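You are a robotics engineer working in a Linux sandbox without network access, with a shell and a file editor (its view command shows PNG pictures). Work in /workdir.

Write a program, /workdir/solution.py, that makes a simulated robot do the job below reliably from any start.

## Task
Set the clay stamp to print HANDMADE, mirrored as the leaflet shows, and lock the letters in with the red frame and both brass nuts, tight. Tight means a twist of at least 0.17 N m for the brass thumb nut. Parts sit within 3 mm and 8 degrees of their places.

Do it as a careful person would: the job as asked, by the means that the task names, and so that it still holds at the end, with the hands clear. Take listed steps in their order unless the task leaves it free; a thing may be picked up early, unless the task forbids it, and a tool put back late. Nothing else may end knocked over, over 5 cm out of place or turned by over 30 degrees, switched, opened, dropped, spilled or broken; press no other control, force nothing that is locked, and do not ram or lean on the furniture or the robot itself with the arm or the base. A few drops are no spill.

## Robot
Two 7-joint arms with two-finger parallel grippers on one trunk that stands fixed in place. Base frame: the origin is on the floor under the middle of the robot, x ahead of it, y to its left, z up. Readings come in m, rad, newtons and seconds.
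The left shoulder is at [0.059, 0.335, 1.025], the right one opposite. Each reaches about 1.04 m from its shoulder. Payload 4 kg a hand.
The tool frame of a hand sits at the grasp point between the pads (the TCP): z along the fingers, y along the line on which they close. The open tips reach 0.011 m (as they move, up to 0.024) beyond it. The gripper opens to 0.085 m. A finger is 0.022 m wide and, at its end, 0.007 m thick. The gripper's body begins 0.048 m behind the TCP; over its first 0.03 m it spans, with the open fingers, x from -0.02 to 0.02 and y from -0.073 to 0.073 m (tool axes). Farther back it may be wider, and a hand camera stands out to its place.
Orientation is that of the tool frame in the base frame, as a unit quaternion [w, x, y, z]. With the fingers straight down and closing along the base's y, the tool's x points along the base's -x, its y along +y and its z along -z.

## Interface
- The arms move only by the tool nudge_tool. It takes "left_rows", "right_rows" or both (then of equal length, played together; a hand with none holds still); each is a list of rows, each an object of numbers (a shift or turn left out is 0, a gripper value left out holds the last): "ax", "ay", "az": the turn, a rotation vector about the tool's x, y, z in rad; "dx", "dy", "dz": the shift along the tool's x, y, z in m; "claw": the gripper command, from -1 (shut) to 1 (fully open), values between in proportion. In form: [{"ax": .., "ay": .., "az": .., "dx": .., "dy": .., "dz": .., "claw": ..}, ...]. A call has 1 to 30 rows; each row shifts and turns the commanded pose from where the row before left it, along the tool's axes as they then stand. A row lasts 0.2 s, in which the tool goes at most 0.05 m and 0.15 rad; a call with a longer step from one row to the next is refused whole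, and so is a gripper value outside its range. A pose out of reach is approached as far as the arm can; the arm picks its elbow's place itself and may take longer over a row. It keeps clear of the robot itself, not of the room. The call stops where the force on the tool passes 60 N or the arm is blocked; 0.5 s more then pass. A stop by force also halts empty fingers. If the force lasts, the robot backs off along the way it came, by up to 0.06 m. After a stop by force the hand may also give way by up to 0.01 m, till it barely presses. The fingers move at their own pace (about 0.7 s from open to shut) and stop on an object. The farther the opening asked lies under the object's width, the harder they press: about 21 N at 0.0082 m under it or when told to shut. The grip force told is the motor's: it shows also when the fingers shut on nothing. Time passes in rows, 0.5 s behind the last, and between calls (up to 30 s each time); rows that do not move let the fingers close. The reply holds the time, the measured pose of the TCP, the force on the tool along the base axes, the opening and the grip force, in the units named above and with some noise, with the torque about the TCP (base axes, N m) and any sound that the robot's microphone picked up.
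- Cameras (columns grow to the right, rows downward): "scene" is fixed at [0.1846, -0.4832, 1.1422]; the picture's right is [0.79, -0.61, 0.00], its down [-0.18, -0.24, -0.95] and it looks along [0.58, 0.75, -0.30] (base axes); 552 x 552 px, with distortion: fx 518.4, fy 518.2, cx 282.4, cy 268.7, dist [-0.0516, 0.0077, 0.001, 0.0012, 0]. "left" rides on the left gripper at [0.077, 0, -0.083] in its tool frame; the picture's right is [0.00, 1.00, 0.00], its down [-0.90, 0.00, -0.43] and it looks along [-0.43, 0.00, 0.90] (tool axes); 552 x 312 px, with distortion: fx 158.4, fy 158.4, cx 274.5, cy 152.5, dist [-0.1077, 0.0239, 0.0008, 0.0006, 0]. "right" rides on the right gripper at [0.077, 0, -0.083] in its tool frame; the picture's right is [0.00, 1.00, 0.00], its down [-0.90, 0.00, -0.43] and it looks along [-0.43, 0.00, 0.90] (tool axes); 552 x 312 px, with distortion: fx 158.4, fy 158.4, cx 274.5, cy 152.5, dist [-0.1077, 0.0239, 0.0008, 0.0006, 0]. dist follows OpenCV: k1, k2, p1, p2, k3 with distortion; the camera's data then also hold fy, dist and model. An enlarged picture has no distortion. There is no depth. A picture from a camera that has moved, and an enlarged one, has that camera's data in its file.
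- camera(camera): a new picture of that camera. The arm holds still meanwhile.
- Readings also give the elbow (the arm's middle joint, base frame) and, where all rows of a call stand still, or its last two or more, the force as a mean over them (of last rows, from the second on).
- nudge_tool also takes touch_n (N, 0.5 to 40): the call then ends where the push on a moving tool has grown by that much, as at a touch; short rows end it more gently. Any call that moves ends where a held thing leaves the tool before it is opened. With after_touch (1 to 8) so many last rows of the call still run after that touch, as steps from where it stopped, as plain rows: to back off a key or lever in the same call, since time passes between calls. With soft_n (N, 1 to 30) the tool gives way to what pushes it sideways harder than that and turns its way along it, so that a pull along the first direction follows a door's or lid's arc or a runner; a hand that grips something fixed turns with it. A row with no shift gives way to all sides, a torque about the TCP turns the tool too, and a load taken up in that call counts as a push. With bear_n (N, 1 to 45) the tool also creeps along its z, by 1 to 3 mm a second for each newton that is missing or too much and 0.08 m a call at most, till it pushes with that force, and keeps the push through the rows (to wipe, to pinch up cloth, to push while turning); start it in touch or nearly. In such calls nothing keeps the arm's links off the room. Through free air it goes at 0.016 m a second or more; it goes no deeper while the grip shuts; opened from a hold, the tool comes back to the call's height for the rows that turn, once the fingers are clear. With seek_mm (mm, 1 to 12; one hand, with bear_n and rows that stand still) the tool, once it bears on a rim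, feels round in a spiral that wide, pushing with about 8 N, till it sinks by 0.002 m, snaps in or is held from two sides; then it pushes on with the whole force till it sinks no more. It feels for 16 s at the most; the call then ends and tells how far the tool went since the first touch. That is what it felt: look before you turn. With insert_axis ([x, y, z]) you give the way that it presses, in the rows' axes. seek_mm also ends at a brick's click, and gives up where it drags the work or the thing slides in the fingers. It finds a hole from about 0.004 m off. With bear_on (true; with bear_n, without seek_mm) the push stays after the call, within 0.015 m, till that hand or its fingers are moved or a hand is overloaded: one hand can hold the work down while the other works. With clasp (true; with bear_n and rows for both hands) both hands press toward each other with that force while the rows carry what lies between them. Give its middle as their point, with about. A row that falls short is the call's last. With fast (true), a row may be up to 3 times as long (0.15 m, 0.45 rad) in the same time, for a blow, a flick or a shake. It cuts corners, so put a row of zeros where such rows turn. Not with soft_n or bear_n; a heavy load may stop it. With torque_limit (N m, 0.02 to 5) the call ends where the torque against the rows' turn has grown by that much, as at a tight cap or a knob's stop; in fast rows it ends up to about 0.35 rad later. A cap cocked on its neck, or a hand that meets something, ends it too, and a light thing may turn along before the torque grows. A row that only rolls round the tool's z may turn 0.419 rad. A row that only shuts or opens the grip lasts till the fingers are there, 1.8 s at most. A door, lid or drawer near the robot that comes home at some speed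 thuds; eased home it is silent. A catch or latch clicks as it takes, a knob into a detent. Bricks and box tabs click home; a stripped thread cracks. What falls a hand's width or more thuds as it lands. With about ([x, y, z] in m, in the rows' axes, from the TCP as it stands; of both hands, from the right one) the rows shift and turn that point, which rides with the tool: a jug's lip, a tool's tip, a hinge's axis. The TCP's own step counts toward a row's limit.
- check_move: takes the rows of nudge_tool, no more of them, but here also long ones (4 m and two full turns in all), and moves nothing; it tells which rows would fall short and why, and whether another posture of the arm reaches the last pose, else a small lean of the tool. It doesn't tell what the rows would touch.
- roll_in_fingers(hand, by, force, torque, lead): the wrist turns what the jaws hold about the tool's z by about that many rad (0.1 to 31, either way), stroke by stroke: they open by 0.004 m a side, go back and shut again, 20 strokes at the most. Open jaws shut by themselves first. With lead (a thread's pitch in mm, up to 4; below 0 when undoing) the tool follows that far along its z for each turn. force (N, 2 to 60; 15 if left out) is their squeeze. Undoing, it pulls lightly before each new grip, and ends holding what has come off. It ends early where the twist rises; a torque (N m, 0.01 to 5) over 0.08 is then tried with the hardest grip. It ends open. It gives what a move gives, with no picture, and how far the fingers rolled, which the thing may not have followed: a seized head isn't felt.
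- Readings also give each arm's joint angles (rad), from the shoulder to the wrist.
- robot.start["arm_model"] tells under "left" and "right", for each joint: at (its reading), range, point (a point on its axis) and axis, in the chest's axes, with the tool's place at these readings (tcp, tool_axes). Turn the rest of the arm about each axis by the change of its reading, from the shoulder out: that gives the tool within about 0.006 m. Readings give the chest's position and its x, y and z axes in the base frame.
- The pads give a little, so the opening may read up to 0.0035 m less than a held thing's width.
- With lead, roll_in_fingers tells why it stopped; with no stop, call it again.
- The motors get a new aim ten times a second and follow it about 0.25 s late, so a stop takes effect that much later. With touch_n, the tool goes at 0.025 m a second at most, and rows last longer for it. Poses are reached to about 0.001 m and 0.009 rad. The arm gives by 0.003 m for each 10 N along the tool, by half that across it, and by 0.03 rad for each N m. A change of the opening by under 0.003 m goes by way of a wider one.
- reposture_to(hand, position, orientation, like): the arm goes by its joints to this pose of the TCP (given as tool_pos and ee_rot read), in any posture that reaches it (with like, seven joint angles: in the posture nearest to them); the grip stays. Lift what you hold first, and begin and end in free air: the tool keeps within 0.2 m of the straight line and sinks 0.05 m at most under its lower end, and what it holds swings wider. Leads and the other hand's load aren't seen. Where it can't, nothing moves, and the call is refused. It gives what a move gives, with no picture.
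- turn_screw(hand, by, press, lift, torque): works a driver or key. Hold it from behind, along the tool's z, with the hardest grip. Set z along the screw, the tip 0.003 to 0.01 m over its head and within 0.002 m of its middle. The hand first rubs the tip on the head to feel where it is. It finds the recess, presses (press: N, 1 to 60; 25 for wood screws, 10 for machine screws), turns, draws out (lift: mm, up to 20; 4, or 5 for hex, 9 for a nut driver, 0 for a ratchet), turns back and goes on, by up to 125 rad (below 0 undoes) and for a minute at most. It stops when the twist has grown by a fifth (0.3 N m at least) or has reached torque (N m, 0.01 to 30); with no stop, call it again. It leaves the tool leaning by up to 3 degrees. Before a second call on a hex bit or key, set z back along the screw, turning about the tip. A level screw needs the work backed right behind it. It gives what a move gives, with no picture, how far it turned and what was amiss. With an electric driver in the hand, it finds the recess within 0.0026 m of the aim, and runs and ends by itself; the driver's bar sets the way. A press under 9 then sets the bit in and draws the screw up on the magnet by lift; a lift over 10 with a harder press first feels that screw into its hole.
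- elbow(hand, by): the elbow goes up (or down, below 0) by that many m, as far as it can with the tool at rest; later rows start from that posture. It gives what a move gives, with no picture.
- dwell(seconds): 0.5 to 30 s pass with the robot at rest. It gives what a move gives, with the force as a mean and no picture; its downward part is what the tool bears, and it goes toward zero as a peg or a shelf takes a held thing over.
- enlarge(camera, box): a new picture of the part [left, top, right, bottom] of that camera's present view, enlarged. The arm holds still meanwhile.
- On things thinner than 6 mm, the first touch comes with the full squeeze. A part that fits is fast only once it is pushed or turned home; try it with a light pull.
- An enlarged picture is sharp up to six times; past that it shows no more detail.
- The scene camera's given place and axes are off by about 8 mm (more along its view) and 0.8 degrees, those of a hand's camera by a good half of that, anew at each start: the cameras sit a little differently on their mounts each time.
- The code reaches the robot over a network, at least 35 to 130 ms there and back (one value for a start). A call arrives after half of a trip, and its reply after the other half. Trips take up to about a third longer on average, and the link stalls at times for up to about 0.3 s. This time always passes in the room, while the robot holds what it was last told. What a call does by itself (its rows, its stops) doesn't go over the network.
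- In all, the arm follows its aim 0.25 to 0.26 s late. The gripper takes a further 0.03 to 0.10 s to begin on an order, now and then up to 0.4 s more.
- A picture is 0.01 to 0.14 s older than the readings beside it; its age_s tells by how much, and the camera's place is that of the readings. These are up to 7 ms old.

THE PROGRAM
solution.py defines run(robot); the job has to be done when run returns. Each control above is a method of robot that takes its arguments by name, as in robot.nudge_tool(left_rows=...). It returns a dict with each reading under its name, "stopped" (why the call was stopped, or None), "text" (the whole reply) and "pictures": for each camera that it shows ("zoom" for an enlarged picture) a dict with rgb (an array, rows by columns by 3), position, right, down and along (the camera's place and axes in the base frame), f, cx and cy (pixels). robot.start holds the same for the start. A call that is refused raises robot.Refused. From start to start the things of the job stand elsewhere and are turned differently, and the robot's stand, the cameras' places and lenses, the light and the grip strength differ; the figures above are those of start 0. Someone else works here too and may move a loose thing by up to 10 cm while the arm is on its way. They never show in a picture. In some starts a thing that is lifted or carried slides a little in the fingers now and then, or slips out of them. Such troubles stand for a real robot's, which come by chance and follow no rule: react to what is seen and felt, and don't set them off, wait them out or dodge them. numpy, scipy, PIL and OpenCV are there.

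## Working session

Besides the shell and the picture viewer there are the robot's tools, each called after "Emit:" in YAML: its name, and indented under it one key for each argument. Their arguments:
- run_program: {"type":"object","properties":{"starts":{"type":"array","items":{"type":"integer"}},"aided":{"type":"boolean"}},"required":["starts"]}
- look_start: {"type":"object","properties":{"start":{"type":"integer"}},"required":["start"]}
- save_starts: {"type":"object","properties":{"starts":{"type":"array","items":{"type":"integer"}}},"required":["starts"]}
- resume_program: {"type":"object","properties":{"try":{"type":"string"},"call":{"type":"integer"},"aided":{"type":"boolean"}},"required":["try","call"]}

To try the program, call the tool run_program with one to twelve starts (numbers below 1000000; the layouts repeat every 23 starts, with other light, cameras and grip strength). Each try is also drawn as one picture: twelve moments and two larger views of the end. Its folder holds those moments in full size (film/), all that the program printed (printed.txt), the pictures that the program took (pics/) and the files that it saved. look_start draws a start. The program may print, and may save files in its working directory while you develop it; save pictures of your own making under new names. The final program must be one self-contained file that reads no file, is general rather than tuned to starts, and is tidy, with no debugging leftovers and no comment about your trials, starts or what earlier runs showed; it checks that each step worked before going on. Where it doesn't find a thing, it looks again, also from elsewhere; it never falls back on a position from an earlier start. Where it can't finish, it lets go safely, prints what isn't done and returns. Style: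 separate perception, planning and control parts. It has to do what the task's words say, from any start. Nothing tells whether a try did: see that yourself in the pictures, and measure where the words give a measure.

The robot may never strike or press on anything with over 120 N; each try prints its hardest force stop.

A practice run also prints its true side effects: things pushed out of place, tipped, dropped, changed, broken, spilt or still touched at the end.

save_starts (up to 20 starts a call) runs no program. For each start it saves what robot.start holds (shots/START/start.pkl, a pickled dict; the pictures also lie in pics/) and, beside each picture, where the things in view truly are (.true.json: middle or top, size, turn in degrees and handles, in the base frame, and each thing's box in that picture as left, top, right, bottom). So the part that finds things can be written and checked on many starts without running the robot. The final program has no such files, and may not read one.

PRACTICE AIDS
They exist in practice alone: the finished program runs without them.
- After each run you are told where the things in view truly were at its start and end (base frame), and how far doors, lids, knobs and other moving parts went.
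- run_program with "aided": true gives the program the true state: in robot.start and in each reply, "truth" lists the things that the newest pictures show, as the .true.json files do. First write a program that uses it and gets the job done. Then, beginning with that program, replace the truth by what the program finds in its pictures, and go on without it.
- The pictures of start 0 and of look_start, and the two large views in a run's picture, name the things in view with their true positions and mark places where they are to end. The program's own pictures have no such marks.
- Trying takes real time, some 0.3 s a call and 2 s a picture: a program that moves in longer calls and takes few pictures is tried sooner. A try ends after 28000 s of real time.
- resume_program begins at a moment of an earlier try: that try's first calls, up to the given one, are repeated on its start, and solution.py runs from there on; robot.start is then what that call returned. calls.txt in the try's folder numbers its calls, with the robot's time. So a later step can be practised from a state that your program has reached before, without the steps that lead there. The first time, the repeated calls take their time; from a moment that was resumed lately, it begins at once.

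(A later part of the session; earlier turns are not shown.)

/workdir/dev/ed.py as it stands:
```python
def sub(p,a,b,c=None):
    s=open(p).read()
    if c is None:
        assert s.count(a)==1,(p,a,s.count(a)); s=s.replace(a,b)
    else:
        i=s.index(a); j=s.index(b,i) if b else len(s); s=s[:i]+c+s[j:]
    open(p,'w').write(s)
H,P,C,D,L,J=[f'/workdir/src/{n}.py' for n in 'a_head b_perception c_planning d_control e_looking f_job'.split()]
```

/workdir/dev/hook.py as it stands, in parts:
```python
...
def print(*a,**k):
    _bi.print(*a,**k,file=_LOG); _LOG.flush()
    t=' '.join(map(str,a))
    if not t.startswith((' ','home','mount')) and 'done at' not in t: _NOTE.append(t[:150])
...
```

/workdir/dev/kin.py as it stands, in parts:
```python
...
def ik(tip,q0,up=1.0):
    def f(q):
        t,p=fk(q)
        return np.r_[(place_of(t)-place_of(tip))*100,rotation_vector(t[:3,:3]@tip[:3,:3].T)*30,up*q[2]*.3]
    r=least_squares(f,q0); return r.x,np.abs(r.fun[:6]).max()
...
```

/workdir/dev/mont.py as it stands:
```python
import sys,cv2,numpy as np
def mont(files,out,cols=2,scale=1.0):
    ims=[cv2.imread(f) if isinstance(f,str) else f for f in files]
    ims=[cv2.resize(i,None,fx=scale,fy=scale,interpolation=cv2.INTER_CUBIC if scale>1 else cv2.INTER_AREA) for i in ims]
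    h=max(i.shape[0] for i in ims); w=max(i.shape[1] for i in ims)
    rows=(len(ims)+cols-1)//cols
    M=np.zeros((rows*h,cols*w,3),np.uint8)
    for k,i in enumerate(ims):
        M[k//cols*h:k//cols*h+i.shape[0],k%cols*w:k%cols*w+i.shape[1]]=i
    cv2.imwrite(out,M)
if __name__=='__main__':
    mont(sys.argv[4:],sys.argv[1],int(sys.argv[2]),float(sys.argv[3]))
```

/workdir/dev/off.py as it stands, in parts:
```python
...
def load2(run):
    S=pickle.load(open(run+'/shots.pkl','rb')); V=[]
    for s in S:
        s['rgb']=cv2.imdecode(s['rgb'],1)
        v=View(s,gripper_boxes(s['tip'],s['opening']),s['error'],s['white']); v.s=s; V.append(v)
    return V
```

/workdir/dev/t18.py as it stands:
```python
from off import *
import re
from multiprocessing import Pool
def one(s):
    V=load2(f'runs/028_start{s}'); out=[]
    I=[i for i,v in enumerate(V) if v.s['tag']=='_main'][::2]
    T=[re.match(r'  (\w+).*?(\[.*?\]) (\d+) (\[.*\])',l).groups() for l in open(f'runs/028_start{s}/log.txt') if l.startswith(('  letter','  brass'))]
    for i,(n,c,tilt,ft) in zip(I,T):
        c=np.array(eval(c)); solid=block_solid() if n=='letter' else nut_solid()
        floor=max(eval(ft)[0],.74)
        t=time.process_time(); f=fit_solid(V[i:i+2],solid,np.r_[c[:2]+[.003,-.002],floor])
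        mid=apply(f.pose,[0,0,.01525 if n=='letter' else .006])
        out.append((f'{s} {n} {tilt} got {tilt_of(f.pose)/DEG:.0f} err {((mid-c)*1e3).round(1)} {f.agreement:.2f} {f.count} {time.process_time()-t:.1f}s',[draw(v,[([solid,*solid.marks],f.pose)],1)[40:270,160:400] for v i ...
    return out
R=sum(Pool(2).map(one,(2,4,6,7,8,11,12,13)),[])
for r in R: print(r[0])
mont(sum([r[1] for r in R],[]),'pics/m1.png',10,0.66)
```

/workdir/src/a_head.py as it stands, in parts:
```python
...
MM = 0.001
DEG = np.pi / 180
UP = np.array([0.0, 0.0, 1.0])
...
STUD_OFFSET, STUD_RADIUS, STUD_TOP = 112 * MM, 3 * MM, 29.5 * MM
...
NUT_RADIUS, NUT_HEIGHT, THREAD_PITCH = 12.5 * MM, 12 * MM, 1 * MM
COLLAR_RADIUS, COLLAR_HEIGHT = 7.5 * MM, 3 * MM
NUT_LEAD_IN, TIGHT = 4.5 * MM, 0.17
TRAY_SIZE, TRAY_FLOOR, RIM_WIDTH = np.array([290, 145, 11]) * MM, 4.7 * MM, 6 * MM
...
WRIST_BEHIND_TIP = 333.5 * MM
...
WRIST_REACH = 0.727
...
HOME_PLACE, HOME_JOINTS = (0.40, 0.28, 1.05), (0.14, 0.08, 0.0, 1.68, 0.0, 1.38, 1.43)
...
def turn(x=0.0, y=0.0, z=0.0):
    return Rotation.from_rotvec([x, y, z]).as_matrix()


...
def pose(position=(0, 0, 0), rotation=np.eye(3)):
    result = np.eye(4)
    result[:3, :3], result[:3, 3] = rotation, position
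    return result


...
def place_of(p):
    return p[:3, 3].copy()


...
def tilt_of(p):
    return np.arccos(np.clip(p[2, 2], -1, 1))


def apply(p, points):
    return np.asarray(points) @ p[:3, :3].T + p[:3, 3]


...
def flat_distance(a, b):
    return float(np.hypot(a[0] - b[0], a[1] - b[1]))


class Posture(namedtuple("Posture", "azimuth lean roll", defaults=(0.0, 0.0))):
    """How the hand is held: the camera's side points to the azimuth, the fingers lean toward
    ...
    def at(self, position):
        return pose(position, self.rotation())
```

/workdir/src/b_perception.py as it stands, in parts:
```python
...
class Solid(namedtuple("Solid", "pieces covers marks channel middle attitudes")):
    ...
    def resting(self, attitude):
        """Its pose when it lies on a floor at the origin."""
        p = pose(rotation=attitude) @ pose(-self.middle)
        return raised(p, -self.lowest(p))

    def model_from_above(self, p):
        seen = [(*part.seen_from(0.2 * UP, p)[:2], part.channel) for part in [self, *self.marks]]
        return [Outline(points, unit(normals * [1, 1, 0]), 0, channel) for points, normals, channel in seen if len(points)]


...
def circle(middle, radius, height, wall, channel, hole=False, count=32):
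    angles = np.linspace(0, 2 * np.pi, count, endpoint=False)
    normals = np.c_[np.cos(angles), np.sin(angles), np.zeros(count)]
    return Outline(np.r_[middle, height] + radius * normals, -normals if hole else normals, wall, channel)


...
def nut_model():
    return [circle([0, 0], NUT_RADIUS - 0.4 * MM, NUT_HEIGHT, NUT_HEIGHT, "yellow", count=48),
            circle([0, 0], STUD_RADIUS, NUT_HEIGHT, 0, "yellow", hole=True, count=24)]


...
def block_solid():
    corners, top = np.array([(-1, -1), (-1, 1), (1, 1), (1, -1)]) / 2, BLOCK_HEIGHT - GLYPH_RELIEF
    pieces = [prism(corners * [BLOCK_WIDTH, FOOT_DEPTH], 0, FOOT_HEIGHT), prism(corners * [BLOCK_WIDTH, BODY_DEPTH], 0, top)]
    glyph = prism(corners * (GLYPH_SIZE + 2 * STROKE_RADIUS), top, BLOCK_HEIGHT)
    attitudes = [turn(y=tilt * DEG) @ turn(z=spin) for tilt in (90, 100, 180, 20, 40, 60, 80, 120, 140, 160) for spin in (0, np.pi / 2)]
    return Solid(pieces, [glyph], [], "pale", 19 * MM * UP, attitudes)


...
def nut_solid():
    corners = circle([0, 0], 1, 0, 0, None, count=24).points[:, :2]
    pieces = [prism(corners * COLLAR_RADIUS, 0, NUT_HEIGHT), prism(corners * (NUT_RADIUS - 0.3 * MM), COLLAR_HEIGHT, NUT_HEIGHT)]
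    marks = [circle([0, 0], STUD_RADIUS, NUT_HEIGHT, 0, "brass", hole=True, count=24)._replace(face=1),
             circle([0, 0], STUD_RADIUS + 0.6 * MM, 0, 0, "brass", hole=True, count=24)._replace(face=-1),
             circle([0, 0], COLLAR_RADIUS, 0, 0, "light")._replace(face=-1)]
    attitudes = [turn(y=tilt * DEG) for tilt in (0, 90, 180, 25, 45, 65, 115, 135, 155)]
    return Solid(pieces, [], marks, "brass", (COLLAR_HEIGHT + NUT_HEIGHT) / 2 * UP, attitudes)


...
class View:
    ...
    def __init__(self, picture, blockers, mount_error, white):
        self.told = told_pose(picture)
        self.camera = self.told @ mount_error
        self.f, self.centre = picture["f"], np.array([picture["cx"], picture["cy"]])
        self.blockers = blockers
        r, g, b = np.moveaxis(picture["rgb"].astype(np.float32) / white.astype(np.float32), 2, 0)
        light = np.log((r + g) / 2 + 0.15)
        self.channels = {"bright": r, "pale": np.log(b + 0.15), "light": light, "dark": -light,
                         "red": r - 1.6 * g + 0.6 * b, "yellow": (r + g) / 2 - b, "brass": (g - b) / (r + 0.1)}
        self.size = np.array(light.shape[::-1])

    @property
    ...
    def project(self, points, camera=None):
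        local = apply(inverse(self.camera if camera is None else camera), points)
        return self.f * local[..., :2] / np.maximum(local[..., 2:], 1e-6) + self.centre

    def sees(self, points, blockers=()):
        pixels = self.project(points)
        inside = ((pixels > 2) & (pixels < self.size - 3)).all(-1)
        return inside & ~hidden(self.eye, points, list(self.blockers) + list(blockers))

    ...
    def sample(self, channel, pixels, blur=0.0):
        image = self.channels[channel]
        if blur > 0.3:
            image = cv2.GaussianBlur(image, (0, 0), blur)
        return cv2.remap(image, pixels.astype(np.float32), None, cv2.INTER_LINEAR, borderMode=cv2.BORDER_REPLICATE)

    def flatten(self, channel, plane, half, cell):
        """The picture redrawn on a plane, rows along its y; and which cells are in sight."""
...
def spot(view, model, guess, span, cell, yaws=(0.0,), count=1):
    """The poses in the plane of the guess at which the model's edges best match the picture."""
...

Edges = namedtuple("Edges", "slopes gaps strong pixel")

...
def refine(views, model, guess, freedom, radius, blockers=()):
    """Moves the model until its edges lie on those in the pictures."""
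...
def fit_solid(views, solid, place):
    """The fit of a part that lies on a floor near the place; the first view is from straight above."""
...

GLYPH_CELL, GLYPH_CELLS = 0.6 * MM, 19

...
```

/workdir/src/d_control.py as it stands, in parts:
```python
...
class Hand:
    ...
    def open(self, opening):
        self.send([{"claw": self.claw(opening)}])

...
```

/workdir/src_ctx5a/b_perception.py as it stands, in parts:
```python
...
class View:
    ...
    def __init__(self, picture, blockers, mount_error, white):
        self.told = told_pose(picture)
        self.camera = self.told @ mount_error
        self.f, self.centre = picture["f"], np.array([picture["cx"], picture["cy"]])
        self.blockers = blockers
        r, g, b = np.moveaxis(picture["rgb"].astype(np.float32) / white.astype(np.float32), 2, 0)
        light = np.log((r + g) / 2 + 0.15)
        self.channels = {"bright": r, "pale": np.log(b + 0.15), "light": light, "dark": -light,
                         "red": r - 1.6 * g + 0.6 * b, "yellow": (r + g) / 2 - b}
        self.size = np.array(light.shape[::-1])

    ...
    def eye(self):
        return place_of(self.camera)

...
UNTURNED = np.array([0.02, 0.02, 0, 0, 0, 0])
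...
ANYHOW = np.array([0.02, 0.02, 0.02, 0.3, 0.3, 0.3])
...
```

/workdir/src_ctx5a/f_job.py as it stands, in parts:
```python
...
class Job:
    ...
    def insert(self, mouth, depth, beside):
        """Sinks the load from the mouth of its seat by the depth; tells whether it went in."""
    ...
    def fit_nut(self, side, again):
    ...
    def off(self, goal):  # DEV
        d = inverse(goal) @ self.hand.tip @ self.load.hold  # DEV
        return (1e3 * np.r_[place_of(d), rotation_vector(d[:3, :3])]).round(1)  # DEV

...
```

View /workdir/pics/m1.png

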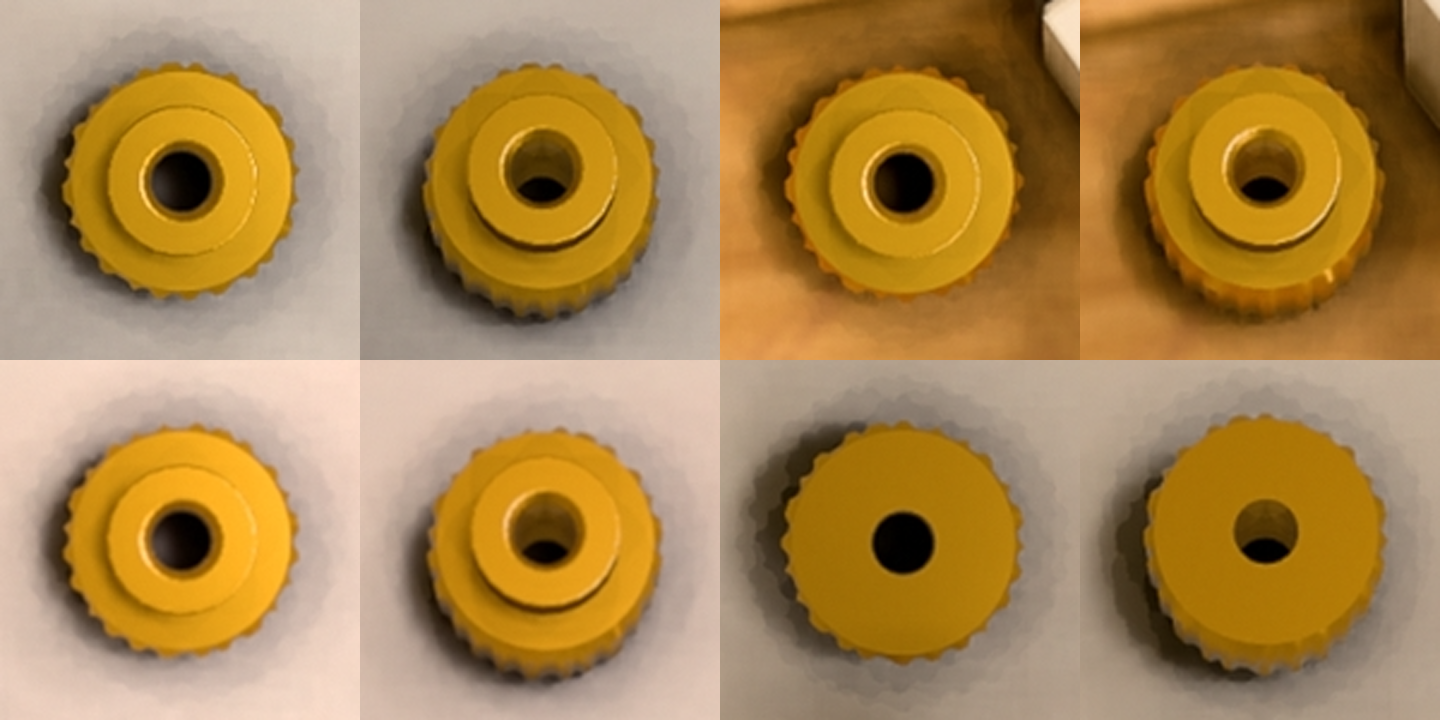

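```bash
cd /workdir; python3 - <<'E'
import sys; sys.path.insert(0,'dev')
from ed import *
sub(H,"7.5 * MM, 3 * MM\nNUT","7.7 * MM, 3 * MM\nNUT")
sub(P,'''    marks = [circle([0, 0], STUD_RADIUS, NUT''','''    attitudes = [turn(y=tilt * DEG) for tilt in (0, 90, 180''','''    marks = [circle([0, 0], STUD_RADIUS, height, 0, "light", hole=True, count=24)._replace(face=face)
             for height, face in ((NUT_HEIGHT, 1), (0, -1))]
''')
sub(P,'''GLYPH_CELL, GLYPH_CELLS =''','''def collar_relief(view, middle):
    """How much the brightness varies across the ring where a nut shows its collar; the top is plain."""
    rings = [middle + circle([0, 0], radius, 0, 0, None).points for radius in np.arange(6, 9.1, 0.25) * MM]
    return np.median(np.ptp(view.sample("light", view.project(np.array(rings)), blur=0.8), axis=0))


GLYPH_CELL, GLYPH_CELLS =''')
E
cat > dev/t19.py <<'E'
from off import *
import glob
def test(run,tags):
    for v in load2(run):
        if v.s['tag'] in tags:
            T=[t for t in v.s['truth'] if 'nut' in t['name'] and flat_distance(t['centre'],v.eye)<.01]
            if not T: continue
            z=T[0]['centre'][2]-.006
            r=[]
            for ch in ('yellow','brass'):
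                m=[o._replace(channel=ch) for o in nut_model()]
                (sc,p),=spot(v,m,pose([*v.eye[:2],z]),.01,.0005); f=refine([v],m,p,UNTURNED,MM); r+=[sc,f.agreement,*(place_of(f.pose)[:2]-T[0]['centre'][:2])*1e3]
            print(run[5:],T[0]['tilt'],round(float(collar_relief(v,apply(f.pose,[0,0,.012]))),3),np.array(r))
for run in sorted(glob.glob('runs/027_*'))[::2]: test(run,['find_nut'])
for run in sorted(glob.glob('runs/028_*')): test(run,['_main'])
E
python3 dev/t19.py | sort -k2,2n -k3,3n; python3 dev/t18.py | grep brass| sort -k3,3n
```

```text
027_start0 0 0.009 [ 0.98  1.   -0.41  0.38  0.97  0.97 -0.44  0.34]
027_start10 0 0.01 [ 0.97  1.   -0.12 -0.45  0.96  1.   -0.2  -0.45]
027_start18 0 0.011 [0.97 1.   0.15 0.4  0.96 1.   0.16 0.35]
028_start8 0 0.011 [0.98 1.   0.04 0.46 0.96 1.   0.03 0.37]
027_start15 0 0.012 [ 0.98  1.    0.23  0.09  0.96  1.    0.21 -0.01]
028_start6 0 0.012 [ 0.96  1.   -0.3   0.62  0.91  1.   -0.31  0.65]
027_start5 0 0.013 [0.98 1.   0.21 0.01 0.94 0.96 0.17 0.03]
028_start4 0 0.015 [ 0.97  1.    0.07 -0.45  0.95  1.    0.04 -0.49]
027_start10 0 0.016 [ 0.98  1.   -0.1  -0.11  0.96  0.99 -0.2  -0.15]
027_start5 0 0.016 [ 0.97  1.    0.21 -0.31  0.95  1.    0.22 -0.33]
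028_start13 0 0.016 [ 0.96  1.   -0.28 -0.13  0.9   1.   -0.26 -0.33]
028_start2 0 0.016 [0.98 1.   0.01 0.44 0.96 0.97 0.04 0.43]
027_start0 0 0.017 [ 0.98  1.   -0.64  0.44  0.96  0.99 -0.69  0.37]
027_start18 0 0.017 [0.98 1.   0.58 0.37 0.95 0.99 0.57 0.33]
027_start15 0 0.019 [ 0.98  1.   -0.47  0.07  0.95  1.   -0.49  0.01]
028_start4 0 0.02 [ 0.98  1.   -0.43  0.15  0.95  1.   -0.34  0.32]
028_start12 0 0.021 [ 0.98  1.    0.14 -0.14  0.94  1.    0.1  -0.03]
028_start8 0 0.021 [ 0.98  1.    0.28  0.01  0.96  1.    0.24 -0.08]
028_start7 25 0.005 [ 0.91  0.72 -0.55  0.3   0.76  0.65 -0.52  0.16]
028_start11 26 0.012 [ 0.84  0.74 -0.68  0.59  0.78  0.68 -0.95  0.55]
028_start7 90 0.286 [ 0.34  0.31 -0.47  1.61  0.33  0.33 -0.54  1.22]
028_start13 140 0.191 [ 0.64  0.69 -0.15  1.15  0.7   0.65 -0.15  1.14]
028_start12 144 0.255 [ 0.56  0.49  2.13  0.2   0.57  0.64 -1.92  0.29]
028_start6 180 0.107 [ 0.97  1.    0.36 -0.17  0.86  0.99  0.24 -0.24]
028_start11 180 0.13 [ 0.98  1.   -0.1   0.75  0.97  1.   -0.02  0.86]
028_start2 180 0.142 [0.97 1.   0.05 0.49 0.95 1.   0.08 0.61]
12 brass 0 got 173 err [ 0.2 -0.1  1.9] 0.93 157 1.7s
13 brass 0 got 2 err [-0.4 -0.1  0.5] 0.91 142 1.7s
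2 brass 0 got 1 err [-0.2  0.3  0.2] 0.99 154 1.8s
4 brass 0 got 173 err [-0.2  0.2  3. ] 0.96 161 1.8s
4 brass 0 got 5 err [ 0.3 -1.  -0.7] 0.95 159 1.8s
6 brass 0 got 7 err [ 0.1  0.3 -0.2] 0.96 162 1.8s
8 brass 0 got 174 err [0.3 0.3 1.3] 1.00 168 1.8s
8 brass 0 got 6 err [ 0.8 -0.3 -0. ] 0.98 164 1.8s
7 brass 25 got 162 err [-0.3  0.5  1.5] 0.94 158 1.8s
11 brass 26 got 162 err [-0.9  0.7  1. ] 0.94 158 1.8s
7 brass 90 got 87 err [-0.4  0.3 -0.2] 0.95 139 1.7s
13 brass 140 got 141 err [ 0.1  0.2 -0.4] 0.98 173 1.8s
12 brass 144 got 146 err [-1.1  0.2 -0.2] 0.83 146 1.8s
11 brass 180 got 175 err [-0.2  0.4 -1. ] 0.99 166 1.8s
2 brass 180 got 6 err [-0.5  0.6 -1.8] 0.99 166 1.8s
6 brass 180 got 6 err [-0.3 -0.2 -2.2] 0.93 156 1.8s
```

```bash
cd /workdir; python3 - <<'E'
import sys; sys.path.insert(0,'dev')
from ed import *
sub(P,'''def collar_relief(''','''GLYPH_CELL, GLYPH_CELLS =''','''def fit_nut(views, place):
    """Like fit_solid. The contour hardly tells which face is up, but the top is plain and the collar is not."""
    solid = nut_solid()
    fit = fit_solid(views, solid, place)
    face = max(apply(fit.pose, [0 * UP, NUT_HEIGHT * UP]), key=lambda point: point[2])
    rings = np.array([face + circle([0, 0], radius, 0, 0, None).points for radius in np.arange(6, 9.1, 0.25) * MM])
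    plain = np.median(np.ptp(views[0].sample("light", views[0].project(rings), blur=0.8), axis=0)) < 0.055
    if abs(fit.pose[2, 2]) > 0.4 and plain != (fit.pose[2, 2] > 0):
        over = pose(solid.middle, turn(y=np.pi)) @ pose(-solid.middle)
        fit = refine(views, [solid, *solid.marks], fit.pose @ over, ANYHOW, 2 * MM)
    return fit


''')
E
cat > dev/t20.py <<'E'
import off
from off import *
import re
from multiprocessing import Pool
D=[]
for s in (2,4,6,7,8,11,12,13):
    V=load2(f'runs/028_start{s}')
    I=[i for i,v in enumerate(V) if v.s['tag']=='_main'][::2]
    T=[re.match(r'  (\w+).*?(\[.*?\]) (\d+) (\[.*\])',l).groups() for l in open(f'runs/028_start{s}/log.txt') if l.startswith(('  letter','  brass'))]
    D+=[(V[i:i+2],np.array(eval(c)),int(tilt),max(eval(ft)[0],.74)) for i,(n,c,tilt,ft) in zip(I,T) if n=='brass']
D.sort(key=lambda d:d[2]); print([d[2] for d in D])
orig=off.nut_solid.__wrapped__
def one(a):
    ch,h,mk=a
    off.COLLAR_HEIGHT=h*MM; so=orig(); so=so._replace(channel=ch,marks=[m._replace(channel=mk) for m in so.marks]); off.nut_solid=lambda:so
    F=[fit_nut(V,np.r_[c[:2],fl]) for V,c,t,fl in D]
    return a,[round(tilt_of(f.pose)/DEG) for f in F],np.mean([f.agreement for f in F]).round(3),np.std([apply(f.pose,[0,0,.006])-d[1] for f,d in zip(F,D)],axis=0)*1e3
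for r in Pool(2).imap(one,[('brass',3,'light'),('yellow',3,'light'),('brass',4,'light'),('yellow',4,'light'),('yellow',4,'yellow'),('yellow',2,'light')]): print(*r)
E
python3 dev/t20.py
```

```text
[0, 0, 0, 0, 0, 0, 0, 0, 25, 26, 90, 140, 144, 180, 180, 180]
('brass', 3, 'light') [3, 6, 7, 8, 6, 6, 7, 2, 27, 22, 87, 141, 146, 178, 178, 175] 0.902 [0.46 0.38 0.5 ]
('yellow', 3, 'light') [5, 6, 6, 7, 5, 6, 6, 3, 27, 23, 88, 141, 146, 177, 177, 176] 0.902 [0.44 0.36 0.47]
('brass', 4, 'light') [5, 5, 7, 1, 4, 5, 9, 2, 28, 23, 87, 145, 149, 178, 179, 176] 0.933 [0.34 0.46 0.53]
('yellow', 4, 'light') [5, 6, 5, 3, 2, 5, 6, 5, 27, 25, 87, 145, 150, 178, 178, 177] 0.94 [0.34 0.42 0.43]
('yellow', 4, 'yellow') [5, 6, 5, 7, 5, 5, 6, 4, 27, 25, 87, 145, 150, 176, 177, 175] 0.952 [0.37 0.4  0.43]
('yellow', 2, 'light') [6, 6, 6, 7, 5, 6, 6, 5, 27, 21, 87, 134, 139, 177, 175, 175] 0.879 [0.49 0.32 0.63]
```

```bash
cd /workdir; python3 - <<'E'
import sys; sys.path.insert(0,'dev')
from ed import *
sub(H,"7.7 * MM, 3 * MM\nNUT","7.7 * MM, 4 * MM\nNUT")
sub(P,''', "brass": (g - b) / (r + 0.1)}''','}')
sub(P,'''height, 0, "light", hole=True, count=24)._replace''','''height, 0, "yellow", hole=True, count=24)._replace''')
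sub(P,'''marks, "brass",''','''marks, "yellow",''')
E
cat > dev/t21.py <<'E'
from off import *
WA=np.array([[0.47, -0.28], [0.95, 0.40]])
def sight(view, model, height, cell, yaws, count):
    low, high = np.maximum(WA[0], view.eye[:2] - 0.28), np.minimum(WA[1], view.eye[:2] + 0.28)
    return spot(view, model, pose([*(low + high) / 2, .74 + height]), (high - low) / 2, cell, yaws, count)
for s in (2,4,6,7,8,11,12,13):
    V=load2(f'runs/028_start{s}')
    for v in [v for v in V if v.s['tag']=='wide_view'][-2:]:
      T=v.s['truth']
      for name,solid,n in (('block',block_solid(),5),('nut',nut_solid(),2)):
        t0=time.process_time()
        F=sorted(sum([sight(v,solid.model_from_above(solid.resting(a)),.004,1.2*MM,np.arange(0,360,15)*DEG,8) for a in solid.attitudes[:n]],[]),key=lambda f:-f[0])
        K=[]
        for sc,p in F:
            if all(flat_distance(place_of(p),place_of(q))>.02 for _,q in K): K.append((sc,p))
        out=[]
        for sc,p in K[:9]:
            t=min(T,key=lambda t:flat_distance(t['centre'],place_of(p))+(1 if not ('block' in t['name'] or 'nut' in t['name']) else 0)); d=flat_distance(t['centre'],place_of(p))
            if name=='block' and d<.015 and 'block' in t['name'] and t['tilt']<5: continue
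            out.append(f"{sc:.2f}"+(f"*{t['tilt']}/{d*1e3:.0f}" if name in t['name'] and d<.02 else ''))
        want=[t['tilt'] for t in T if name in t['name'] and (name=='nut' or t['tilt']>5) and v.sees(np.array([t['centre']]))[0]]
        print(s,name,want,*out[:6],f'{time.process_time()-t0:.1f}s')
E
python3 dev/t21.py | sort -k2,2 -s
```

```text
2 block [91, 56] 0.95*56/10 0.85*91/3 1.8s
2 block [56] 0.93*56/8 0.91 0.86 0.82 0.78 0.78 1.8s
4 block [91, 91, 101] 0.97*101/2 0.85*91/4 0.79*91/11 1.6s
4 block [91, 91, 101] 0.92*91/4 0.83*101/6 0.83 0.83 0.82 0.80 1.8s
6 block [101, 91, 101] 0.95*101/3 0.94*101/4 0.90*91/4 0.80 0.80 1.8s
6 block [101] 0.89*101/3 0.85 0.83 0.81 0.79 0.73 1.9s
7 block [101, 90] 0.96*101/2 0.89*90/6 0.77 1.8s
7 block [90] 0.87 0.79 0.77 0.75 0.75 0.72 1.8s
8 block [129, 91] 0.92*91/3 0.85*129/14 1.7s
8 block [91] 0.83 0.82*91/4 0.81 0.77 0.75 0.74 1.8s
11 block [57, 71, 91] 0.97*57/10 0.85*91/5 0.83 0.81 0.81 1.8s
11 block [57, 71] 0.89*71/3 0.80 0.80 0.79 0.77 0.71 1.9s
12 block [91] 0.79 1.8s
12 block [91] 0.86 0.86 0.82 0.80 0.79 0.72 1.9s
13 block [101, 180, 91, 91] 0.95*180/3 0.95*101/2 0.91*91/4 0.89*91/4 0.81 1.9s
13 block [180] 0.95*180/1 0.80 0.78 0.78 0.77 0.73 2.0s
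2 nut [0, 180] 0.97*0/6 0.92*180/6 0.54 0.53 0.39 0.39 0.6s
2 nut [0, 180] 0.98*0/2 0.77*180/9 0.72 0.71 0.71 0.71 0.7s
4 nut [0, 0] 0.97*0/8 0.95*0/5 0.57 0.51 0.50 0.49 0.6s
4 nut [0, 0] 0.97*0/4 0.71 0.71 0.71 0.70 0.48*0/6 0.7s
6 nut [180, 0] 0.92*180/1 0.70*0/5 0.54 0.54 0.51 0.51 0.7s
6 nut [180] 0.94*180/1 0.70 0.70 0.69 0.67 0.37 0.6s
7 nut [25, 90] 0.83*25/0 0.74*90/4 0.54 0.52 0.52 0.50 0.7s
7 nut [90] 0.73 0.73 0.72 0.66*90/1 0.43 0.39 0.7s
8 nut [0, 0] 0.96*0/3 0.96*0/2 0.56 0.50 0.48 0.38 0.7s
8 nut [0, 0] 0.74 0.73 0.72 0.72 0.55*0/6 0.51*0/4 0.7s
11 nut [26, 180] 0.94*180/5 0.88*26/3 0.60 0.55 0.54 0.54 0.7s
11 nut [26, 180] 0.74*180/8 0.73 0.73 0.73 0.73 0.48 0.7s
12 nut [144, 0] 0.96*0/7 0.68*144/4 0.52 0.50 0.49 0.48 0.7s
12 nut [0] 0.70 0.69 0.69 0.62*0/14 0.59 0.36 0.7s
13 nut [0, 140] 0.96*0/0 0.73*140/10 0.54 0.50 0.50 0.49 0.7s
13 nut [140] 0.73*140/3 0.71 0.71 0.71 0.70 0.38 0.6s
```

```bash
cd /workdir; cat > dev/t21.py <<'E'
from off import *
from multiprocessing import Pool
WA=np.array([[0.47, -0.28], [0.95, 0.40]])
def sight(view, model, height, cell, yaws, count):
    low, high = np.maximum(WA[0], view.eye[:2] - 0.2), np.minimum(WA[1], view.eye[:2] + 0.2)
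    return spot(view, model, pose([*(low + high) / 2, .74 + height]), (high - low) / 2, cell, yaws, count)
def one(s):
    V=load2(f'runs/028_start{s}'); R=[]
    for v in [v for v in V if v.s['tag']=='wide_view'][-2:]:
      T=v.s['truth']; x=(v.s['rgb']/v.s['white']).astype(np.float32)
      for name,solid,n in (('block',block_solid(),5),('nut',nut_solid(),2)):
        F=sorted(sum([sight(v,solid.model_from_above(solid.resting(a)),.004,1.2*MM,np.arange(0,360,15)*DEG,12) for a in solid.attitudes[:n]],[]),key=lambda f:-f[0])
        K=[]
        for sc,p in F:
            if sc>.5 and all(flat_distance(place_of(p),place_of(q))>.02 for _,q in K): K.append((sc,p))
        for sc,p in K:
            t=min(T,key=lambda t:flat_distance(t['centre'],place_of(p))+(1 if not ('block' in t['name'] or 'nut' in t['name']) else 0)); d=flat_distance(t['centre'],place_of(p))
            px=v.project(apply(p,circle([0,0],.005,.012,0,None).points))
            r,g,b=cv2.remap(x,px[None].astype(np.float32),None,1)[0].T
            kind='false' if d>.016 or name not in t['name'] else 'upright' if name=='block' and t['tilt']<5 else 'true'
            R.append((name,kind,sc,np.median((r-b)/(r+b+.1)),np.median((g-b)/(r+.1)),np.percentile(r,20),np.median(g/r)))
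    return R
R=sum(Pool(2).map(one,(2,4,6,7,8,11,12,13)),[])
pickle.dump(R,open('/tmp/R.pkl','wb'))
for name in ('block','nut'):
    for kind in ('true','upright','false'):
        A=np.array([r[2:] for r in R if r[:2]==(name,kind)])
        if len(A): print(name,kind,len(A)); print(np.percentile(A,[0,10,50,90,100],axis=0).T.round(3).tolist())
E
python3 dev/t21.py
```

```text
block true 32
[[0.632, 0.742, 0.903, 0.96, 0.97], [-0.03, 0.025, 0.04, 0.054, 0.526], [-0.005, 0.045, 0.06, 0.075, 0.34], [0.292, 0.751, 1.24, 1.334, 1.459], [0.689, 0.968, 0.982, 1.007, 1.061]]
block upright 65
[[0.593, 0.752, 0.83, 0.919, 0.973], [0.0, 0.045, 0.087, 0.185, 0.393], [0.0, 0.058, 0.094, 0.17, 0.331], [0.0, 0.288, 0.491, 0.745, 0.931], [nan, nan, nan, nan, nan]]
block false 184
[[0.572, 0.625, 0.722, 0.823, 0.889], [-0.122, -0.061, 0.005, 0.482, 0.599], [-0.132, -0.077, 0.008, 0.37, 0.444], [0.0, 0.561, 0.843, 1.241, 1.555], [nan, nan, nan, nan, nan]]
nut true 24
[[0.556, 0.671, 0.898, 0.967, 0.981], [0.093, 0.244, 0.719, 0.8, 0.815], [0.087, 0.293, 0.59, 0.63, 0.642], [0.445, 0.523, 0.843, 1.045, 1.155], [0.732, 0.756, 0.777, 0.892, 0.926]]
nut false 79
[[0.501, 0.51, 0.6, 0.716, 0.727], [0.071, 0.381, 0.52, 0.588, 0.738], [0.064, 0.148, 0.196, 0.417, 0.485], [0.337, 0.421, 0.613, 0.897, 1.083], [0.422, 0.435, 0.678, 0.756, 0.954]]/workdir/dev/t21.py:21: RuntimeWarning: invalid value encountered in divide
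  R.append((name,kind,sc,np.median((r-b)/(r+b+.1)),np.median((g-b)/(r+.1)),np.percentile(r,20),np.median(g/r)))
/workdir/dev/t21.py:21: RuntimeWarning: invalid value encountered in divide
  R.append((name,kind,sc,np.median((r-b)/(r+b+.1)),np.median((g-b)/(r+.1)),np.percentile(r,20),np.median(g/r)))
```

```bash
cd /workdir; cat > dev/t22.py <<'E'
from off import *
WA=np.array([[0.47, -0.28], [0.95, 0.40]])
def patches(view,channel,level,low,high,width):
    cell=1.5*MM; mid=(low+high)/2
    image,seen=view.flatten(channel,pose([*mid,level]),(high-low)/2,cell)
    disc=cv2.getStructuringElement(cv2.MORPH_ELLIPSE,(int(width/cell)|1,)*2)
    big=cv2.getStructuringElement(cv2.MORPH_ELLIPSE,(int(.036/cell)|1,)*2)
    body=cv2.morphologyEx(image*seen,cv2.MORPH_OPEN,disc); rise=body-cv2.morphologyEx(body,cv2.MORPH_OPEN,big)
    return rise,mid,cell
ims=[]
for s in (2,4,6,7,8,11,12,13):
    V=load2(f'runs/028_start{s}')
    for v in [v for v in V if v.s['tag']=='wide_view'][-2:]:
      T=v.s['truth']; r,g,b=np.moveaxis((v.s['rgb']/v.s['white']).astype(np.float32),2,0)
      warm=(r-b)/(r+b+.1)
      v.channels['cream']=(r+g+b)/3*np.clip(1-np.abs(warm-.045)/.06,0,1)
      v.channels['brass']=(g-b)/(r+.1)*(r>g)
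      low, high = np.maximum(WA[0], v.eye[:2] - 0.2), np.minimum(WA[1], v.eye[:2] + 0.2)
      for name,ch,w in (('block','cream',.0105),('nut','brass',.0075)):
        rise,mid,cell=patches(v,ch,.755,low,high,w)
        lab,n=ndimage.label(rise>(.25 if name=='block' else .1)); out=[]
        for k in range(1,n+1):
            m=lab==k; P=mid+(np.argwhere(m).mean(0)[::-1]-(np.array(m.shape[::-1])-1)/2)*cell
            t=min([t for t in T if name in t['name']],key=lambda t:flat_distance(t['centre'],P)); d=flat_distance(t['centre'],P)
            out.append((np.percentile(rise[m],80),f"{np.percentile(rise[m],80):.2f}a{m.sum()*2.25:.0f}"+(f"*{t['tilt']}/{d*1e3:.0f}" if d<.02 else '')))
        want=[t['tilt'] for t in T if name in t['name'] and (name=='nut' or t['tilt']>5) and (t['centre'][:2]>low+.01).all() and (t['centre'][:2]<high-.01).all() and v.sees(np.array([t['centre']]))[0]]
        print(s,name,want,*[o[1] for o in sorted(out)[::-1]][:7])
E
python3 dev/t22.py | sort -k2,2 -s
```

```text
2 block [91, 56] 1.25a614*91/2 1.24a565*56/5 0.83a4 0.83a2 0.78a144 0.77a36 0.67a551
2 block [56] 1.32a308*56/6 0.75a36 0.67a4 0.63a2 0.42a1575 0.38a695 0.37a292
4 block [91, 91, 101] 1.16a605*91/2 1.06a637*91/3 0.98a479*101/4 0.69a74 0.57a56 0.48a1496 0.42a441
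4 block [91, 91, 101] 0.93a626*91/3 0.91a196*101/2 0.80a639*91/3 0.49a207 0.44a2106 0.35a50 0.35a119
6 block [101, 91, 101] 0.98a526*101/1 0.95a477*101/2 0.58a196*0/10 0.52a4 0.52a2 0.51a36 0.51a137*0/8
6 block [101] 0.92a358*101/1 0.62a4 0.62a2 0.60a36 0.42a155*0/10 0.39a220 0.37a2
7 block [101, 90] 0.93a515*101/3 0.90a713*90/11 0.70a4 0.55a628 0.51a371 0.44a502 0.32a432
7 block [90] 0.75a4 0.40a2 0.39a1978 0.37a22 0.36a310*90/6 0.33a153 0.33a378
8 block [129, 91] 1.14a614*91/3 0.96a623*129/4 0.56a155*0/8 0.51a1051 0.40a299 0.39a432 0.37a63
8 block [91] 1.11a547*91/2 0.49a27 0.45a202*129/10 0.41a86 0.34a554 0.33a1699 0.31a38
11 block [57, 71, 91] 0.96a657*57/1 0.82a596*91/1 0.52a254*0/2 0.47a4 0.47a2 0.46a86 0.46a36
11 block [57, 71] 0.78a585*71/5 0.61a90 0.40a2169 0.31a4 0.30a2 0.30a2 0.27a11
12 block [91] 0.98a778*91/6 0.65a117 0.37a2097 0.31a90*0/7 0.28a371 0.27a74 0.26a81
12 block [91] 0.92a700*91/4 0.48a2144 0.30a20 0.30a14 0.27a2 0.27a2 0.26a2
13 block [101, 180, 91, 91] 1.08a567*91/1 1.04a603*91/3 0.98a648*180/7 0.87a292*101/5 0.70a4 0.70a2 0.68a36
13 block [180] 1.09a560*180/2 0.70a36 0.70a4 0.68a2 0.37a760 0.36a1998 0.29a2*180/17
2 nut [0] 0.62a770*0/3 0.61a482*180/14 0.47a153 0.35a153 0.35a2 0.34a3762 0.34a306
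2 nut [0, 180] 0.60a655*0/3 0.43a3663 0.38a1051 0.36a178 0.31a61 0.31a225 0.31a621*180/8
4 nut [0] 0.60a641*0/5 0.59a464*0/3 0.36a99 0.35a2684 0.34a2916 0.32a43 0.32a20
4 nut [0] 0.56a502*0/10 0.42a1188 0.34a2734 0.34a56 0.30a868 0.30a223 0.26a259
6 nut [180] 0.42a621 0.40a434 0.36a331*0/15 0.31a63 0.30a1791 0.30a243 0.29a3841
6 nut [180] 0.36a2889 0.35a86 0.34a2529 0.33a266 0.31a205 0.30a104 0.24a9
7 nut [25, 90] 0.57a529*25/2 0.53a596*90/3 0.37a61 0.35a533 0.32a2349 0.30a1721 0.29a2
7 nut [90] 0.51a515*90/1 0.41a3546 0.36a250 0.32a218 0.31a202 0.28a326 0.22a11
8 nut [0, 0] 0.61a641*0/5 0.59a729*0/7 0.29a3938 0.29a7538 0.24a2052 0.23a90 0.22a2140
8 nut [0, 0] 0.54a272*0/12 0.43a3593 0.38a502 0.34a241 0.33a1001 0.32a1008 0.32a182
11 nut [26, 180] 0.60a608*180/7 0.34a639 0.33a56 0.33a1166 0.32a508 0.31a412 0.30a547
11 nut [26, 180] 0.43a3508 0.36a218 0.32a850 0.32a86 0.30a268 0.28a58*180/3 0.26a90
12 nut [144, 0] 0.58a686*0/5 0.48a110 0.45a578*144/4 0.33a2842 0.31a58 0.30a1334 0.29a349
12 nut [0] 0.39a3528 0.34a3604 0.32a202 0.28a209 0.22a122 0.17a94 0.16a1474
13 nut [0, 140] 0.59a529*140/5 0.39a565 0.34a1624 0.34a4288 0.33a99 0.32a2 0.32a2
13 nut [140] 0.58a488*140/4 0.39a1820 0.39a3323 0.35a198 0.33a250 0.21a81 0.16a92
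```

```bash
cd /workdir; python3 - <<'E'
import sys; sys.path.insert(0,'dev')
from ed import *
sub(P,'''"yellow": (r + g) / 2 - b}''','''"yellow": (r + g) / 2 - b,
                         "brass": 1.6 * (g - b) / (r + 0.1) * (r > g),
                         "cream": g * np.clip(1 - np.abs((r - b) / (r + b + 0.1) - 0.045) / 0.06, 0, 1)}''')
sub(P,'''Edges = namedtuple''','''def patches(view, channel, plane, half):
    """The middles of the patches of a colour that are as large as a block or a nut, the clearest first."""
    cell, found = 1.5 * MM, []
    image, seen = view.flatten(channel, plane, half, cell)
    image = cv2.morphologyEx(image * seen, cv2.MORPH_OPEN, cv2.getStructuringElement(cv2.MORPH_ELLIPSE, (5, 5)))
    for threshold in (0.9, 0.8, 0.7):
        _, _, stats, middles = cv2.connectedComponentsWithStats(np.uint8(image > threshold))
        for (_, _, columns, rows, area), middle in zip(stats[1:], middles[1:]):
            place = apply(plane, [*(middle - (np.array(image.shape[::-1]) - 1) / 2) * cell, 0])
            compact = area * cell ** 2 > (13 * MM) ** 2 and max(columns, rows) * cell < 0.05
            if compact and all(flat_distance(place, other) > 15 * MM for other in found):
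                found.append(place)
    return found


Edges = namedtuple''')
E
cat > dev/t22.py <<'E'
from off import *
WA=np.array([[0.47, -0.28], [0.95, 0.40]])
for s in (2,4,6,7,8,11,12,13):
    V=load2(f'runs/028_start{s}')
    for v in [v for v in V if v.s['tag']=='wide_view'][-2:]:
      T=v.s['truth']
      low, high = np.maximum(WA[0], v.eye[:2] - 0.24), np.minimum(WA[1], v.eye[:2] + 0.24)
      for name,ch in (('block','cream'),('nut','brass')):
        out=[]
        for P in patches(v,ch,pose([*(low+high)/2,.755]),(high-low)/2):
            t=min([t for t in T if name in t['name']],key=lambda t:flat_distance(t['centre'],P)); d=flat_distance(t['centre'],P)
            out.append(f"*{t['tilt']}/{d*1e3:.0f}" if d<.022 else str(P[:2]))
        want=[t['tilt'] for t in T if name in t['name'] and (name=='nut' or t['tilt']>5) and (t['centre'][:2]>low+.01).all() and (t['centre'][:2]<high-.01).all() and v.sees(np.array([t['centre']]))[0]]
        print(s,name,want,*out)
E
python3 dev/t22.py | sort -k2,2 -s
```

```text
2 block [91, 56] *56/5 *91/2 [0.54 0.3 ] [0.74 0.2 ]
2 block [56] *56/6
4 block [91, 91, 101] *91/2 *91/2 *101/2 [0.55 0.32]
4 block [91, 91, 101] *91/1 *91/1 *101/1 [0.73 0.3 ] [0.72 0.18] [0.74 0.2 ] [0.68 0.31] [0.66 0.31]
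6 block [101, 91, 101] *101/5 *101/7
6 block [101] *101/1
7 block [101, 90] *90/11 *101/5 [0.75 0.19] [0.76 0.22]
7 block [90] [0.71 0.26] [0.72 0.31] [0.69 0.32] [0.73 0.22]
8 block [129, 91] *129/7 *91/3 [0.75 0.22] [0.54 0.29]
8 block [91] *91/2
11 block [57, 71, 91] [ 0.76 -0.2 ] *57/4 *71/6 *91/4
11 block [57, 71] *71/5
12 block [91] *91/5
12 block [91] *91/5
13 block [101, 180, 91, 91] *91/1 *180/6 *91/2 *101/5 [0.75 0.22]
13 block [180] *180/2 [0.7  0.33]
2 nut [0, 180] *0/4 *180/10 [0.58 0.1 ] [0.63 0.1 ] [0.57 0.15] [0.58 0.21]
2 nut [0, 180] *0/3 [0.81 0.1 ] [0.65 0.09] [0.66 0.14]
4 nut [0, 0] *0/2 *0/6 [0.63 0.07] [0.64 0.13] [0.6  0.14] [0.63 0.17] [0.57 0.22] [0.54 0.27] [0.57 0.27]
4 nut [0, 0] *0/6
6 nut [180, 0] *180/1 [0.63 0.11]
6 nut [180] *180/5
7 nut [25, 90] *25/2 *90/7 [0.63 0.11]
7 nut [90]
8 nut [0, 0] *0/6 *0/6 [0.65 0.05]
8 nut [0, 0] [0.84 0.26]
11 nut [26, 180] *180/8 *26/3 [ 0.63 -0.07] [ 0.63 -0.02] [0.64 0.03]
11 nut [26, 180] *26/14
12 nut [144, 0] *0/7 *144/3 [0.63 0.05] [0.62 0.15]
12 nut [0]
13 nut [0, 140] *0/1 *140/6 [0.63 0.13] [0.55 0.24]
13 nut [140] *140/5 [0.67 0.15]
```

```bash
cd /workdir; cat > dev/t23.py <<'E'
from kin import *
sh=np.array([.059,.335,1.025])
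for P in [(.57,.2,.765),(.6,0,.765),(.72,.1,.765),(.72,.3,.765)]:
  for le in (55,-35):
    out=[]
    for az in range(-170,136,30):
        g=Posture(az*DEG,le*DEG).at(P)
        d=np.linalg.norm(apply(g,[0,0,-WRIST_BEHIND_TIP])-sh)
        if d>WRIST_REACH: out.append(f'{az}:far'); continue
        q=np.array(HOME_JOINTS)
        for t in np.linspace(0,1,7): q,e=ik(Posture((-90+(az+90)*t)*DEG,le*t*DEG).at(np.array(HOME_PLACE)*(1-t)+t*np.array(P)),q)
        out.append(f'{az}:{q[4]:.1f},{q[5]:.1f},{q[6]:.1f}'+('!' if abs(q[4])>3 or abs(q[5])>2 or abs(q[6])>3 or abs(q[3])>2.5 or e>.1 else ''))
    print(P,le,*out)
E
python3 dev/t23.py
```

```text
(0.57, 0.2, 0.765) 55 -170:far -140:-0.6,2.1,2.4! -110:-0.8,1.5,2.5 -80:-1.2,1.1,2.7 -50:-2.0,1.0,3.1! -20:-3.0,1.3,3.2! 10:-0.7,-1.1,-0.1 40:-1.7,-1.0,0.3 70:0.9,1.3,-2.5 100:0.6,1.8,-2.5 130:far
(0.57, 0.2, 0.765) -35 -170:2.2,0.4,0.4 -140:1.2,0.6,0.8 -110:0.7,1.0,0.8 -80:0.5,1.4,0.7 -50:0.3,1.7,0.4 -20:0.0,1.9,0.1 10:-0.2,1.8,-0.3 40:-0.4,1.5,-0.6 70:-0.6,1.2,-0.8 100:-1.0,0.8,-0.8 130:-1.7,0.5,-0.6
(0.6, 0, 0.765) 55 -170:far -140:far -110:-1.0,1.3,2.3 -80:-1.5,0.9,2.6 -50:-2.5,0.9,3.1! -20:-3.5,0.9,3.2! 10:-1.4,-0.8,0.4 40:-2.1,-1.2,0.8 70:far 100:far 130:far
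(0.6, 0, 0.765) -35 -170:1.1,0.5,1.2 -140:0.7,1.0,1.1 -110:0.5,1.5,1.0 -80:far -50:far -20:far 10:far 40:-0.5,1.7,-1.0 70:-0.7,1.1,-1.1 100:-1.0,0.7,-1.2 130:-1.8,0.3,-0.9
(0.72, 0.1, 0.765) 55 -170:far -140:far -110:far -80:-1.2,1.1,2.2 -50:-2.0,0.7,2.7 -20:-3.1,0.7,3.1! 10:-4.2,0.7,3.6! 40:-1.9,-1.1,0.9 70:far 100:far 130:far
(0.72, 0.1, 0.765) -35 -170:1.1,0.4,1.5 -140:0.8,0.9,1.4 -110:0.6,1.5,1.3 -80:far -50:far -20:far 10:far 40:far 70:far 100:-0.8,0.9,-1.4 130:-1.1,0.4,-1.5
(0.72, 0.3, 0.765) 55 -170:far -140:far -110:far -80:-1.0,1.4,2.2 -50:-1.5,0.9,2.5 -20:-2.5,0.8,3.0! 10:-3.6,0.8,3.2! 40:-1.5,-0.8,0.5 70:-2.1,-1.3,0.9 100:far 130:far
(0.72, 0.3, 0.765) -35 -170:1.8,0.2,1.1 -140:1.0,0.6,1.3 -110:0.7,1.1,1.2 -80:far -50:far -20:far 10:far 40:far 70:far 100:-0.7,1.2,-1.2 130:-1.0,0.7,-1.3
```

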